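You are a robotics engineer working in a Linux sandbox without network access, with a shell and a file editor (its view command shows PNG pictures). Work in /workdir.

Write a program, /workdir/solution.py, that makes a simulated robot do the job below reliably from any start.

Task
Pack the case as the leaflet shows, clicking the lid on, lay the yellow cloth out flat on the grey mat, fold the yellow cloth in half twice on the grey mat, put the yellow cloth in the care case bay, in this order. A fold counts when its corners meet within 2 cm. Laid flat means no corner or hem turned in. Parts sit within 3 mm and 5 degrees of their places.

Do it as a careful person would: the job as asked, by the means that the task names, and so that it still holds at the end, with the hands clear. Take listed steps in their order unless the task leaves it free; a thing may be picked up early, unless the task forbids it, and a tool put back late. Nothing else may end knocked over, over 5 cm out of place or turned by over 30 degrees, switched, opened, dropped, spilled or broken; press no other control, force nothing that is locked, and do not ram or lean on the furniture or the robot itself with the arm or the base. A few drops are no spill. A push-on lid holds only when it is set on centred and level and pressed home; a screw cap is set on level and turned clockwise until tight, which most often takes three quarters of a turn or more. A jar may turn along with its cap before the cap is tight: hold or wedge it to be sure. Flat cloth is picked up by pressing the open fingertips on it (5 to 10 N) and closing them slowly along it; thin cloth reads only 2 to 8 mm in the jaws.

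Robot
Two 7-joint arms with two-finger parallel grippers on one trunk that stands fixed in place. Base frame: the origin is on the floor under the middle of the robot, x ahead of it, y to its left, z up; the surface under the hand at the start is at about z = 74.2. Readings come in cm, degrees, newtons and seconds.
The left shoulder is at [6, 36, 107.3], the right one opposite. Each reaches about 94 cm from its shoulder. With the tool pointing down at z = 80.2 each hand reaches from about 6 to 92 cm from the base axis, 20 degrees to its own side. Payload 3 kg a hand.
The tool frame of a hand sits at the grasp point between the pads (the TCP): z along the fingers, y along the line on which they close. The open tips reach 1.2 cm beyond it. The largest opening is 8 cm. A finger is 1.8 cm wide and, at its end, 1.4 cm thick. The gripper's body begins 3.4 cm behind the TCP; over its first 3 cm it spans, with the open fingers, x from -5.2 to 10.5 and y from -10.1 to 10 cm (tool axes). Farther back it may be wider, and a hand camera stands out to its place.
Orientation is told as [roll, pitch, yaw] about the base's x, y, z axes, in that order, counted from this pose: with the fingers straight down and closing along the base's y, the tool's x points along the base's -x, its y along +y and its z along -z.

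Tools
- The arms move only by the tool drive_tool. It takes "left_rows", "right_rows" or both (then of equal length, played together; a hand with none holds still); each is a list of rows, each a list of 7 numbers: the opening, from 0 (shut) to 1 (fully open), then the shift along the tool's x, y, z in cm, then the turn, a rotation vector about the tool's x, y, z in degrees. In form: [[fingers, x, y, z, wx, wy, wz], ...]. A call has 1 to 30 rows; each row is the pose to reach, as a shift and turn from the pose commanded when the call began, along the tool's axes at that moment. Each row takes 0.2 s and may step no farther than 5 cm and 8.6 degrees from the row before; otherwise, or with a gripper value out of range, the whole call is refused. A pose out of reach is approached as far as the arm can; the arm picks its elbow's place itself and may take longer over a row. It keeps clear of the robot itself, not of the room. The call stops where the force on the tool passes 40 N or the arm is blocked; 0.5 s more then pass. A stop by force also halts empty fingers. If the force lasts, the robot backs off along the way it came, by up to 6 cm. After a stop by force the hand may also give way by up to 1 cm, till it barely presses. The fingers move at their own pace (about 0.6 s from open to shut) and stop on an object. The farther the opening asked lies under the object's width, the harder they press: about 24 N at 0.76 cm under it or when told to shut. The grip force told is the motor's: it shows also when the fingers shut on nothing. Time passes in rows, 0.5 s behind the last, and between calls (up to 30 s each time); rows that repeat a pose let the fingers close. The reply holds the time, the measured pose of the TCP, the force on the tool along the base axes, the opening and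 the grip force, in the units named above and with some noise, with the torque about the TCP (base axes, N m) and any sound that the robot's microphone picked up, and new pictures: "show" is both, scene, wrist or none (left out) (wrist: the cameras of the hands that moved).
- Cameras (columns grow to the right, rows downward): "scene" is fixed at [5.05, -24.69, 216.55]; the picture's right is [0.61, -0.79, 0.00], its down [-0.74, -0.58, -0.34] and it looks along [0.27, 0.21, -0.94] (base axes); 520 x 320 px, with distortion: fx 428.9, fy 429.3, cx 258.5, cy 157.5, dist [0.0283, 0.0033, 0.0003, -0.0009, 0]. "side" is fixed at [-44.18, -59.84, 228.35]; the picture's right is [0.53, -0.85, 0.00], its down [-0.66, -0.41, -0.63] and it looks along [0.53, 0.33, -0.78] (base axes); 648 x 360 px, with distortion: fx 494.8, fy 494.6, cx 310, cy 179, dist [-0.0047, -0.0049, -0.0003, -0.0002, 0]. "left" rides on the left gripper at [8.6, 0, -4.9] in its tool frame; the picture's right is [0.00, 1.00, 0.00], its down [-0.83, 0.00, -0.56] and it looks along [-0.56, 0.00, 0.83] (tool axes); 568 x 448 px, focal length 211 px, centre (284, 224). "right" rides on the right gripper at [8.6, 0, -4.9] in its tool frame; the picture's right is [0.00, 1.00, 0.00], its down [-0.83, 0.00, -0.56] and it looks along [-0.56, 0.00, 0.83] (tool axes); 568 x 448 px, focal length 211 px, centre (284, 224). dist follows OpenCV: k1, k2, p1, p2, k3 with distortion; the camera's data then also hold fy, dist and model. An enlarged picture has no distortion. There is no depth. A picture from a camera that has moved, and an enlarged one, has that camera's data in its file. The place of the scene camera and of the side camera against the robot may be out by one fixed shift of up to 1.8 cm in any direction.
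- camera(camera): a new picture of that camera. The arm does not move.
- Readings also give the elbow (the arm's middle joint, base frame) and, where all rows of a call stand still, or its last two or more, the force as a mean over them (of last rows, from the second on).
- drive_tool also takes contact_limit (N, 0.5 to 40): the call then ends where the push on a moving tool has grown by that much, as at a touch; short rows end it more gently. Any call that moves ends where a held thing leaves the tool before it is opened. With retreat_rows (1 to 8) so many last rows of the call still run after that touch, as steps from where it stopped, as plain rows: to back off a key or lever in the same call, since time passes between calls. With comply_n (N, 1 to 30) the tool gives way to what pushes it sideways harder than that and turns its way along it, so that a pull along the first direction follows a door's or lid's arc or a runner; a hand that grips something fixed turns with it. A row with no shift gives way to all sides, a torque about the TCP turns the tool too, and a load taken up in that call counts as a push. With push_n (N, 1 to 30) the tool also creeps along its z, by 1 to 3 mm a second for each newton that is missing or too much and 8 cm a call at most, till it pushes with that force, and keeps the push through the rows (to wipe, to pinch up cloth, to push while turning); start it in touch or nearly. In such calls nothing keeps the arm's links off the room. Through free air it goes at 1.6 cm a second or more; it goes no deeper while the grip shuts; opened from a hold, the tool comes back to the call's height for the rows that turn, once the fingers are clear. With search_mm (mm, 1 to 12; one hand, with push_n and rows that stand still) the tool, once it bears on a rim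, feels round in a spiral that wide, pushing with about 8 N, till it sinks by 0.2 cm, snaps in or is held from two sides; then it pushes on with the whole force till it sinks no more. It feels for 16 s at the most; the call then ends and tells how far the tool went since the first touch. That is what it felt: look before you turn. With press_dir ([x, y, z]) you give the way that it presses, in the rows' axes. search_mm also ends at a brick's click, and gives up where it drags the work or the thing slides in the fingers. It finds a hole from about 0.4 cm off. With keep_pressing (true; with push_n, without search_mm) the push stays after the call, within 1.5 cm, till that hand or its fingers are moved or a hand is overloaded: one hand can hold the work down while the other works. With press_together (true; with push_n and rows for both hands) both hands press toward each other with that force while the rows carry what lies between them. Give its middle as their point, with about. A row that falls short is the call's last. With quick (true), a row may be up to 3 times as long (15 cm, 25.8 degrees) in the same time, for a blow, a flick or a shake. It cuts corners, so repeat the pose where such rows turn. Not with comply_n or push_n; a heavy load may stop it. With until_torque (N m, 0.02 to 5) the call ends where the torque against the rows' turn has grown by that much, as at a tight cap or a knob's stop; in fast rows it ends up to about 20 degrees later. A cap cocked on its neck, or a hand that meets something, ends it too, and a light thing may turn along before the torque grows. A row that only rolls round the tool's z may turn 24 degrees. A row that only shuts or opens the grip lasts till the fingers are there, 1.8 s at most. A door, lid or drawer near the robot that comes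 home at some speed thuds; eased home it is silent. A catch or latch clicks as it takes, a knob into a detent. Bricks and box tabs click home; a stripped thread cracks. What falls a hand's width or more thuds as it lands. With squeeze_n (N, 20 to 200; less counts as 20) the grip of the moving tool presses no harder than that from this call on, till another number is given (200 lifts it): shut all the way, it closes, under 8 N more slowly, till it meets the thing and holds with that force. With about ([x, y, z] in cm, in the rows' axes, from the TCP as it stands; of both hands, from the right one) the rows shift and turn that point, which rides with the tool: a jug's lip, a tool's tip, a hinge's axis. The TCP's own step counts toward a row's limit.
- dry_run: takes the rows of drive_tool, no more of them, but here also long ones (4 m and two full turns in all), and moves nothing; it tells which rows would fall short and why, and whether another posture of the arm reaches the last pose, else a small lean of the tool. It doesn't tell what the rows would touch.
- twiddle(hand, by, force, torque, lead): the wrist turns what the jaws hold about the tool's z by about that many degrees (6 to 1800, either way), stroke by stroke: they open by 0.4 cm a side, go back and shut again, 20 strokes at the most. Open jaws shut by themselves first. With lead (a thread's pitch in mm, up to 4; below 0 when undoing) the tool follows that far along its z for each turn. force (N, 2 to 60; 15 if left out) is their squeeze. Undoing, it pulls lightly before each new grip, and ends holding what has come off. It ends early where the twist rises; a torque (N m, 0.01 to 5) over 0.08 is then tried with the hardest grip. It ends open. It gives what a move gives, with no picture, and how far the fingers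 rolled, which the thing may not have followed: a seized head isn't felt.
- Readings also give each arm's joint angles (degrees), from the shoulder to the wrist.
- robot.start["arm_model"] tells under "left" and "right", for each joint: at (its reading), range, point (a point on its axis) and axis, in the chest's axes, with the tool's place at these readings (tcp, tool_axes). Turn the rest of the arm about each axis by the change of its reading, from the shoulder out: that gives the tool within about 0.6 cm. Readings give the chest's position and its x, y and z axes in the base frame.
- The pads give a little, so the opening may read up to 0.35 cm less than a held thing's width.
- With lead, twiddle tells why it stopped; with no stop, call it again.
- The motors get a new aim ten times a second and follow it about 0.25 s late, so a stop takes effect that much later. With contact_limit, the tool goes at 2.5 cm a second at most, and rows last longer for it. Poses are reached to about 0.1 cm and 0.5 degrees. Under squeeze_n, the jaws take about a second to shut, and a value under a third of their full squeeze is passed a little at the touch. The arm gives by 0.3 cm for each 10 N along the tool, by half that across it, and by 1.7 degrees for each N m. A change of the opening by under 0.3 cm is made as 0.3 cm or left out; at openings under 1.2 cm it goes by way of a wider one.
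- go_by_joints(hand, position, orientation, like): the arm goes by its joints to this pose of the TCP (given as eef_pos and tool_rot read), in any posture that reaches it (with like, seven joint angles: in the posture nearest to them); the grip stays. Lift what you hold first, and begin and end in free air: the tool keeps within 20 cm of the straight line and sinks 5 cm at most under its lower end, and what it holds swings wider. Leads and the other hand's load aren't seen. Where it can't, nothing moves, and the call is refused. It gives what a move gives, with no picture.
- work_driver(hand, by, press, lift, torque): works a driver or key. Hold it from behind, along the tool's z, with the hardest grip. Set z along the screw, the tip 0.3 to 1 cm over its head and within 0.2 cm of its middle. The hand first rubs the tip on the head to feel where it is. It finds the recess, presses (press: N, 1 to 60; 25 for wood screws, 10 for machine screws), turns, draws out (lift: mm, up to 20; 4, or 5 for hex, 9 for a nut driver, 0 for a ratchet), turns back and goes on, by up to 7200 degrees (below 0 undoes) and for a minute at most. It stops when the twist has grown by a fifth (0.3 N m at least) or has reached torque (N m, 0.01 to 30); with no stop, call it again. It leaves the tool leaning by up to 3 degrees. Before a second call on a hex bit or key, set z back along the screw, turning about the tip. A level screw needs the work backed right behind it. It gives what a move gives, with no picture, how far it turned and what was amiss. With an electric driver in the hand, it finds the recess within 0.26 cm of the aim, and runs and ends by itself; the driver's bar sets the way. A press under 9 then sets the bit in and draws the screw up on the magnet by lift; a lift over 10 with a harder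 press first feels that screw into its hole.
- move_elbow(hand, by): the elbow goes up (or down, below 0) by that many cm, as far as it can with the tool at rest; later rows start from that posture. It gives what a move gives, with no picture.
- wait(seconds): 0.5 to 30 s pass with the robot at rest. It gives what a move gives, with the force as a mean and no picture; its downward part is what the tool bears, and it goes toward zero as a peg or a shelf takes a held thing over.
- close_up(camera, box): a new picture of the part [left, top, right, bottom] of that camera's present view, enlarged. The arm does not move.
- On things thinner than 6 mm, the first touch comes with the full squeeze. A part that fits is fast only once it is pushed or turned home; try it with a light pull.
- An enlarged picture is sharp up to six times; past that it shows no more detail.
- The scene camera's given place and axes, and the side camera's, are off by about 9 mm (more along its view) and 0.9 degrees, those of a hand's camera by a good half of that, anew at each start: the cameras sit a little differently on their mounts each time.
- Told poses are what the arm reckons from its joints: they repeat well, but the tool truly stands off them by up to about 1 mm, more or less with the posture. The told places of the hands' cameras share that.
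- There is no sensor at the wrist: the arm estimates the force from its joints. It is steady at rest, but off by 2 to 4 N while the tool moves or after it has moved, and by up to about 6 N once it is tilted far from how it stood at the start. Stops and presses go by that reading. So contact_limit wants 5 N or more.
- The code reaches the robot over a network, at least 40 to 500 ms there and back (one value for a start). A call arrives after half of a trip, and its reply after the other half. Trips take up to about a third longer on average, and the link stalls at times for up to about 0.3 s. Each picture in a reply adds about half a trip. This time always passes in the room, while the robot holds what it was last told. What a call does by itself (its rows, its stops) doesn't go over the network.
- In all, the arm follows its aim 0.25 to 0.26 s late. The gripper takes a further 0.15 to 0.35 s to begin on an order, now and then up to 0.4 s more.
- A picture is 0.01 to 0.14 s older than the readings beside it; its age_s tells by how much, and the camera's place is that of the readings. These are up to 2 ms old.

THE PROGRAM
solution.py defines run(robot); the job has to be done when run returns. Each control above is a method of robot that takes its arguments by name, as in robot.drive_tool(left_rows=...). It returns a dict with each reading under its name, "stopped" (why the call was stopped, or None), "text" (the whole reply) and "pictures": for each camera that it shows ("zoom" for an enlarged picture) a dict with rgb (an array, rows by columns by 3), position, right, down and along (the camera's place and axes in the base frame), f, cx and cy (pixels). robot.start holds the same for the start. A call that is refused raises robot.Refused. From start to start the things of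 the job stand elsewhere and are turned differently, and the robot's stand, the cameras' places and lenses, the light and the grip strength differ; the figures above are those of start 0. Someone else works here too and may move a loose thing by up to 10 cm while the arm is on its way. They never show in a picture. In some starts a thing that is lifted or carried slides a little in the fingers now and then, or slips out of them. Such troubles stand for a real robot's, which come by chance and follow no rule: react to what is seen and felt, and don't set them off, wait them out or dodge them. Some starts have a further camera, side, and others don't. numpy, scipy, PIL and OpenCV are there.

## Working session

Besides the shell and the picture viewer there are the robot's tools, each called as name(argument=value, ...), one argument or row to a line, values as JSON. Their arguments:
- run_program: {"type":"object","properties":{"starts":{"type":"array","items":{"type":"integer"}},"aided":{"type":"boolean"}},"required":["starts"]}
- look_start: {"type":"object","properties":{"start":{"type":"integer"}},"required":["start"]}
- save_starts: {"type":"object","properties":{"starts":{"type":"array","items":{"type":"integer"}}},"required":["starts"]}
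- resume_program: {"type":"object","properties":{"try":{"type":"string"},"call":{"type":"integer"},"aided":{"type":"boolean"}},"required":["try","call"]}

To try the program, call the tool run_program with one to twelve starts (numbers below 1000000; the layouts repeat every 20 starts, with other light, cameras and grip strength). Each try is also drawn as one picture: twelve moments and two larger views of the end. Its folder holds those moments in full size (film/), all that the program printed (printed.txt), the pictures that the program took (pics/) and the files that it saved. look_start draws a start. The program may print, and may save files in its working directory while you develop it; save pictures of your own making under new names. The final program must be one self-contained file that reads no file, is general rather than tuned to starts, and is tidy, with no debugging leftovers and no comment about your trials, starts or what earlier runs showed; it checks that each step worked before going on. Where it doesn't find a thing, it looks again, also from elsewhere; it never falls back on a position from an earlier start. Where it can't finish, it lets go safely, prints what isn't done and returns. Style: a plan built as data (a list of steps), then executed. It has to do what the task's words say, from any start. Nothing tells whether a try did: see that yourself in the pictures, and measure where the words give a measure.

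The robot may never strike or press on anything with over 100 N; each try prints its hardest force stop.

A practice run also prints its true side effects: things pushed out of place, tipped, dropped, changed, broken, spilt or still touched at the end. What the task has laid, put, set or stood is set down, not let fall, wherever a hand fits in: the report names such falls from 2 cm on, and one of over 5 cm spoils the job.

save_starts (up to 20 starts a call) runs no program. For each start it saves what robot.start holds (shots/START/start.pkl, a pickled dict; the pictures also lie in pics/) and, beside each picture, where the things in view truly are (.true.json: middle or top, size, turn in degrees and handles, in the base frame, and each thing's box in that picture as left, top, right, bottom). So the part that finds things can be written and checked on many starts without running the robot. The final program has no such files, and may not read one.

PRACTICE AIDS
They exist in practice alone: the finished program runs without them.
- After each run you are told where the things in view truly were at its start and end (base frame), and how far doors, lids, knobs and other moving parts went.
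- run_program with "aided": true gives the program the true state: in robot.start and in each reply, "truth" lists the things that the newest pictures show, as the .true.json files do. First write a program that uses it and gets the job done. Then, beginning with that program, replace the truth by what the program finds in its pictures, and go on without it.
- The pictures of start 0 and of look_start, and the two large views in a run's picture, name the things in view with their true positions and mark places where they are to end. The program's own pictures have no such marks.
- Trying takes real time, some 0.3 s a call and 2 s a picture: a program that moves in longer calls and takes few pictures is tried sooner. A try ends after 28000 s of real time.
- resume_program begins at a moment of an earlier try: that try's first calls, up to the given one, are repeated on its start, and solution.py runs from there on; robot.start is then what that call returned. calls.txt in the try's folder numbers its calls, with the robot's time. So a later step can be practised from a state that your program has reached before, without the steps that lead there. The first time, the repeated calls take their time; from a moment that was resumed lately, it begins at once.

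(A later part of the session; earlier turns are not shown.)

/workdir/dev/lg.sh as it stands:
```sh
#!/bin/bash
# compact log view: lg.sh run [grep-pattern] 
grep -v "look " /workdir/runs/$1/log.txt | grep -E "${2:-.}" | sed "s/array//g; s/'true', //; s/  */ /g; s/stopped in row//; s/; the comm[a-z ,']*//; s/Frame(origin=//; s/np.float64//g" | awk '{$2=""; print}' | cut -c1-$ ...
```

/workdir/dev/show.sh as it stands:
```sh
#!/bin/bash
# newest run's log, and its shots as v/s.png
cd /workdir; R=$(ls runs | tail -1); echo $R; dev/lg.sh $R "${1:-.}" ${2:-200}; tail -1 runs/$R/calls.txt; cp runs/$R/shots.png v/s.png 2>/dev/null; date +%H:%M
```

resume_program(
  try="031_start0",
  call=244,
  aided=true,
)

```text
start 0: the program ran to its end; ended at 544 s after 24 calls; force stops 0; side effects: none; picture: runs/035_start0/film.png
truly, at the start (base frame, cm): polish bottle middle [37.8, 37.2, 78.4], turned -79.0 degrees; wax tin middle [44.9, 41.0, 75.8], turned 169.0 degrees; rouge stick middle [46.4, 23.5, 77.0], turned -100.0 degrees; wax brush middle [54.3, 19.7, 77.8], turned 28.0 degrees; red lid middle [35.2, 18.0, 74.6], turned -126.0 degrees; yellow cloth middle [58.6, 31.5, 75.8], its own corners [[55.6, 42.4, 74.1], [55.5, 33.3, 74.1], [69.1, 23.7, 74.1], [48.5, 27.6, 74.1]], 30% lying open; grey mat top [51.0, -3.5, 74.2], turned -90.0 degrees; care case bay top [44.1, -36.0, 74.6], turned -90.0 degrees; pine care case middle [48.0, -36.0, 75.7], turned -90.0 degrees; leaflet middle [79.4, -28.9, 87.3], turned -107.0 degrees
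truly, at the end (base frame, cm): polish bottle middle [58.0, -27.4, 78.9], turned -80.0 degrees; wax tin middle [58.1, -33.9, 76.4], turned -42.0 degrees; rouge stick middle [58.0, -40.1, 77.6], turned -100.0 degrees; wax brush middle [58.0, -44.9, 78.4], turned -22.0 degrees; red lid middle [58.1, -33.9, 77.9], turned -126.0 degrees; yellow cloth middle [51.4, -2.0, 74.8], its own corners [[42.9, -7.9, 75.3], [45.4, -7.8, 74.2], [44.7, -8.1, 74.3], [44.2, -9.1, 74.9]], 28% lying open; grey mat top [51.0, -3.5, 74.2], turned -90.0 degrees; care case bay top [44.1, -36.0, 74.6], turned -90.0 degrees; leaflet middle [79.4, -28.9, 87.3], turned -107.0 degrees
```

```bash
cd /workdir && dev/show.sh
```

```text
035_start0
495.9  restored 009_start0 ([50.92, -3.45]), yaw=0.0)
495.9  [50.77 -9.47] [ 0.06 -1. ] [50.33 5.04] [-0.06 1. ]
506.4  nudge {'right': (0.18, 4)} None
506.4  nudged [[36.3, -10.4, 75.0], [65.3, -8.3, 75.0], [65.8, -8.7, 74.6], [36.4, -9.9, 74.8]] open 0.52 top 75.4
506.4  gaps {'21': 0.8, '30': 0.5}
522.1  gather p None {'right': (0.14, 3), 'left': (0.18, 4)} None [1.17, 1.42] [(0.25, (10.7)), (1.06, (4.4))] -> [0.23, 0.43]
522.1  pinched [[38.2, -10.3, 74.8], [62.9, -8.7, 75.0], [63.6, -9.2, 74.5], [38.4, -10.2, 74.6]] open 0.45 top 78.1
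522.1  gaps {'21': 1.0, '30': 0.3}
526.3  hung [[38.4, -8.1, 79.0], [41.9, -7.6, 78.7], [40.9, -8.8, 78.6], [39.2, -9.0, 78.9]] open 0.11 top 93.4
526.3  gaps {'10': 3.5, '20': 2.6, '21': 1.6, '30': 1.2, '31': 3.0, '32': 1.7}
526.3  None [(0.18, ([ 0.9, -0.6, -0.8])), (0.23, ([ 0.5, 0.5, -1. ]))]
530.2  laid [[42.8, -7.7, 75.0], [45.4, -7.8, 74.2], [44.6, -8.2, 74.3], [44.1, -9.2, 74.8]] open 0.26 top 77.6
530.2  gaps {'10': 2.7, '20': 2.0, '21': 0.9, '30': 2.0, '31': 2.0, '32': 1.2}
530.2  None [(0.18, ([-2.5, -2.4, 6.8])), (0.23, ([-0.1, 3.2, 0.1]))]
534.3  STOP 3 (left hand): the arm was blocked (arm near the other arm)None
534.3  released [[42.9, -7.9, 75.3], [45.4, -7.8, 74.2], [44.7, -8.1, 74.3], [44.2, -9.1, 74.9]] open 0.28 top 77.0
534.3  gaps {'10': 2.7, '20': 2.1, '21': 0.8, '30': 1.8, '31': 1.9, '32': 1.3}
543.2  fold [[42.9, -7.9, 75.3], [45.4, -7.8, 74.2], [44.7, -8.1, 74.3], [44.2, -9.1, 74.9]] open 0.28 top 77.0
543.2  area 224.28 True
543.2  tip [45.08 -9.17] 65 angle 131 0.58 true 3 0.88
543.2  tip [57.91 -8.67] 136 angle 92 0.07 true 1 12.54
543.2  tip [58.04 5.45] -128 angle 85 0.3 true 1 18.31
543.2  tip [47.9 6.45] -91 angle 158 0.64 true 1 14.47
543.2  tip [44.02 5.2 ] -39 angle 108 0.74 true 1 13.07
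543.2  tip [42.93 -7.58] 26 angle 122 0.68 true 0 0.32
268 543.4 s close_up
01:57
```

View /workdir/v/s.png

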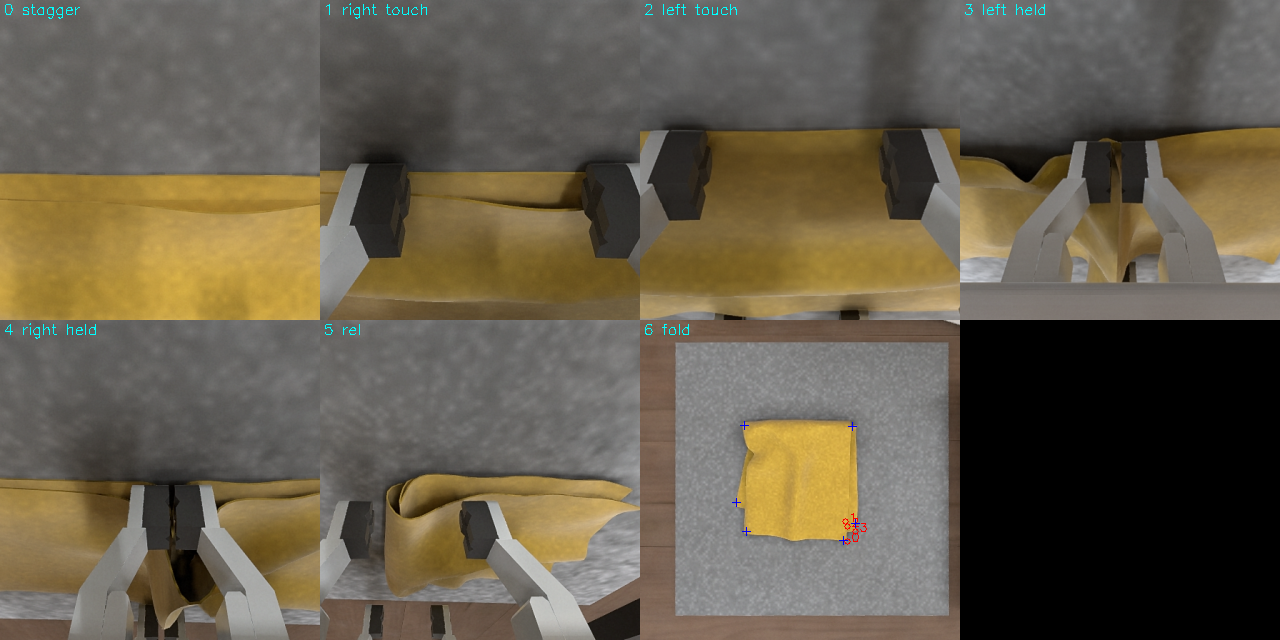

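```bash
cd /workdir && python3 - <<'E'
import json,glob,numpy as np
seen=set()
for s in range(20):
    T={}
    for f in glob.glob('shots/%d/pics/*.true.json'%s):
        t=json.load(open(f)); t=t if isinstance(t,list) else t.get('things',t)
        T.update({x['name']:x for x in t})
    m=np.array(T['grey mat']['top'][:2]); l=T.get('leaflet')
    if s==0: print(l); print(T['polish bottle'])
    print(s,m,l and (np.round(np.array(l['centre'])-[*m,74],1),l.get('size'),l.get('turn',l.get('turned'))), [k for k in T if k not in('grey mat','leaflet','yellow cloth','polish bottle','wax tin','rouge stick','wax brush','red lid','care case bay','pine care case')])
E
sed -n 1,60p src/s20_parts.py
```

```text
{'name': 'leaflet', 'centre': [79.4, -28.9, 87.3], 'size': [42.0, 19.3, 26.5], 'yaw': -107.0, 'tilt': 0, 'foot_top_z': [74.0, 100.5], 'box': [0, 228, 97, 370]}
{'name': 'polish bottle', 'centre': [37.8, 37.2, 78.4], 'size': [3.4, 3.4, 8.7], 'yaw': -79.0, 'tilt': 0, 'foot_top_z': [74.0, 82.7], 'box': [244, 0, 270, 12]}
0 [51.  -3.5] (array([ 28.4, -25.4,  13.3]), [42.0, 19.3, 26.5], None) []
1 [56.  -8.5] (array([ 28.9, -18.2,  13.3]), [42.0, 19.3, 26.5], None) []
2 [51.  -8.5] (array([ 32.3, -31.6,  13.3]), [42.0, 19.3, 26.5], None) []
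3 [61.   1.5] None []
4 [ 51.  -13.5] (array([ 29.3, -33.8,  13.3]), [42.0, 19.3, 26.5], None) []
5 [61.  -3.5] (array([ 32.5, -19.4,  13.3]), [42.0, 19.3, 26.5], None) []
6 [56.   1.5] None []
7 [51.  -8.5] (array([30.9, -9. , 13.3]), [42.0, 19.3, 26.5], None) []
8 [ 46.  -13.5] (array([ 31.4, -25.9,  13.3]), [42.0, 19.3, 26.5], None) []
9 [51.  -8.5] (array([ 28.9, -25.7,  13.3]), [42.0, 19.3, 26.5], None) []
10 [56.   1.5] (array([ 32.6, -24.6,  13.3]), [42.0, 19.3, 26.5], None) []
11 [ 46.  -18.5] (array([ 34.3, -23.8,  13.3]), [42.0, 19.3, 26.5], None) []
12 [ 56.  -18.5] (array([ 32. , -34.4,  13.3]), [42.0, 19.3, 26.5], None) []
13 [51.  -8.5] (array([ 31.8, -21.6,  13.3]), [42.0, 19.3, 26.5], None) []
14 [61.  -3.5] None []
15 [56.  -8.5] (array([ 29.1, -25.1,  13.3]), [42.0, 19.3, 26.5], None) []
16 [61.  -3.5] None []
17 [ 61.  -18.5] (array([ 29.6, -14.1,  13.3]), [42.0, 19.3, 26.5], None) []
18 [66.  -3.5] None []
19 [56.  -8.5] (array([ 30.6, -21. ,  13.3]), [42.0, 19.3, 26.5], None) []
# ---------------------------------------------------------------- the parts and the case

# Each colour as (middle, spread) of Picture.tones; further entries are the same colour under glare.
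COLOURS = {
    "black": [((-0.90, 0.05, -0.05), (0.40, 0.07, 0.09)), ((-0.40, 0.00, 0.01), (0.16, 0.05, 0.05))],
    "bristle": [((-0.70, 0.08, -0.06), (0.30, 0.06, 0.07))],
    "green": [((-0.45, -0.42, -0.22), (0.45, 0.16, 0.12))],
    "cream": [((0.15, 0.06, -0.11), (0.30, 0.06, 0.08))],
    "brass": [((-0.55, 0.33, -0.60), (0.35, 0.08, 0.17))],
    "beech": [((-0.35, 0.23, -0.38), (0.35, 0.05, 0.11))],
    "rouge": [((-0.60, 0.60, -0.15), (0.45, 0.12, 0.12))],
    "blue": [((-0.50, -0.35, 0.30), (0.50, 0.20, 0.17))],
    "wax": [((0.38, 0.14, -0.54), (0.25, 0.07, 0.16)), ((0.58, 0.08, -0.38), (0.15, 0.05, 0.09))],
    "red": [((-0.60, 0.77, -0.18), (0.45, 0.13, 0.12)), ((-0.20, 0.55, -0.08), (0.30, 0.10, 0.08)),
            ((0.12, 0.36, -0.01), (0.22, 0.08, 0.06))],
    "pine": [((0.25, 0.16, -0.30), (0.30, 0.07, 0.09))],
}
# The sides of a lying part are lit from above.
LIT_COLOURS = {
    "green": [((-0.25, -0.38, -0.18), (0.35, 0.14, 0.10))],
    "cream": [((0.52, 0.03, -0.06), (0.20, 0.05, 0.07))],
    "brass": [((0.25, 0.15, -0.42), (0.35, 0.08, 0.15))],
    "beech": [((0.15, 0.21, -0.32), (0.25, 0.05, 0.07))],
    "blue": [((-0.10, -0.35, 0.33), (0.35, 0.15, 0.12))],
}


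def likeness(tones, colour, lit=False):
    shades = (COLOURS | LIT_COLOURS if lit else COLOURS)[colour]
    misfit = np.min([(((tones - middle) / spread) ** 2).sum(-1) for middle, spread in shades], 0)
    return np.exp(-0.25 * misfit).astype(np.float32)


@dataclass(frozen=True)
class Part:
    """A round part standing on its foot."""
    name: str
    profile: tuple  # (height, radius) from the foot up
    top: str        # the colour of its top
    bands: tuple    # (from, to, colour) up its side
    rings: tuple    # heights at which an edge runs round it
    grip: float     # height of the grasp point

    @property
    def height(self):
        return self.profile[-1][0]

    @property
    def radius(self):
        return max(r for _, r in self.profile)

    def radius_at(self, height):
        return np.interp(height, *zip(*self.profile), left=0.0, right=0.0)

    @property
    def lying_height(self):
        return float(self.radius_at(2.0))

    def width_at(self, grip):
        """The width between the pads, gripped at this height."""
```

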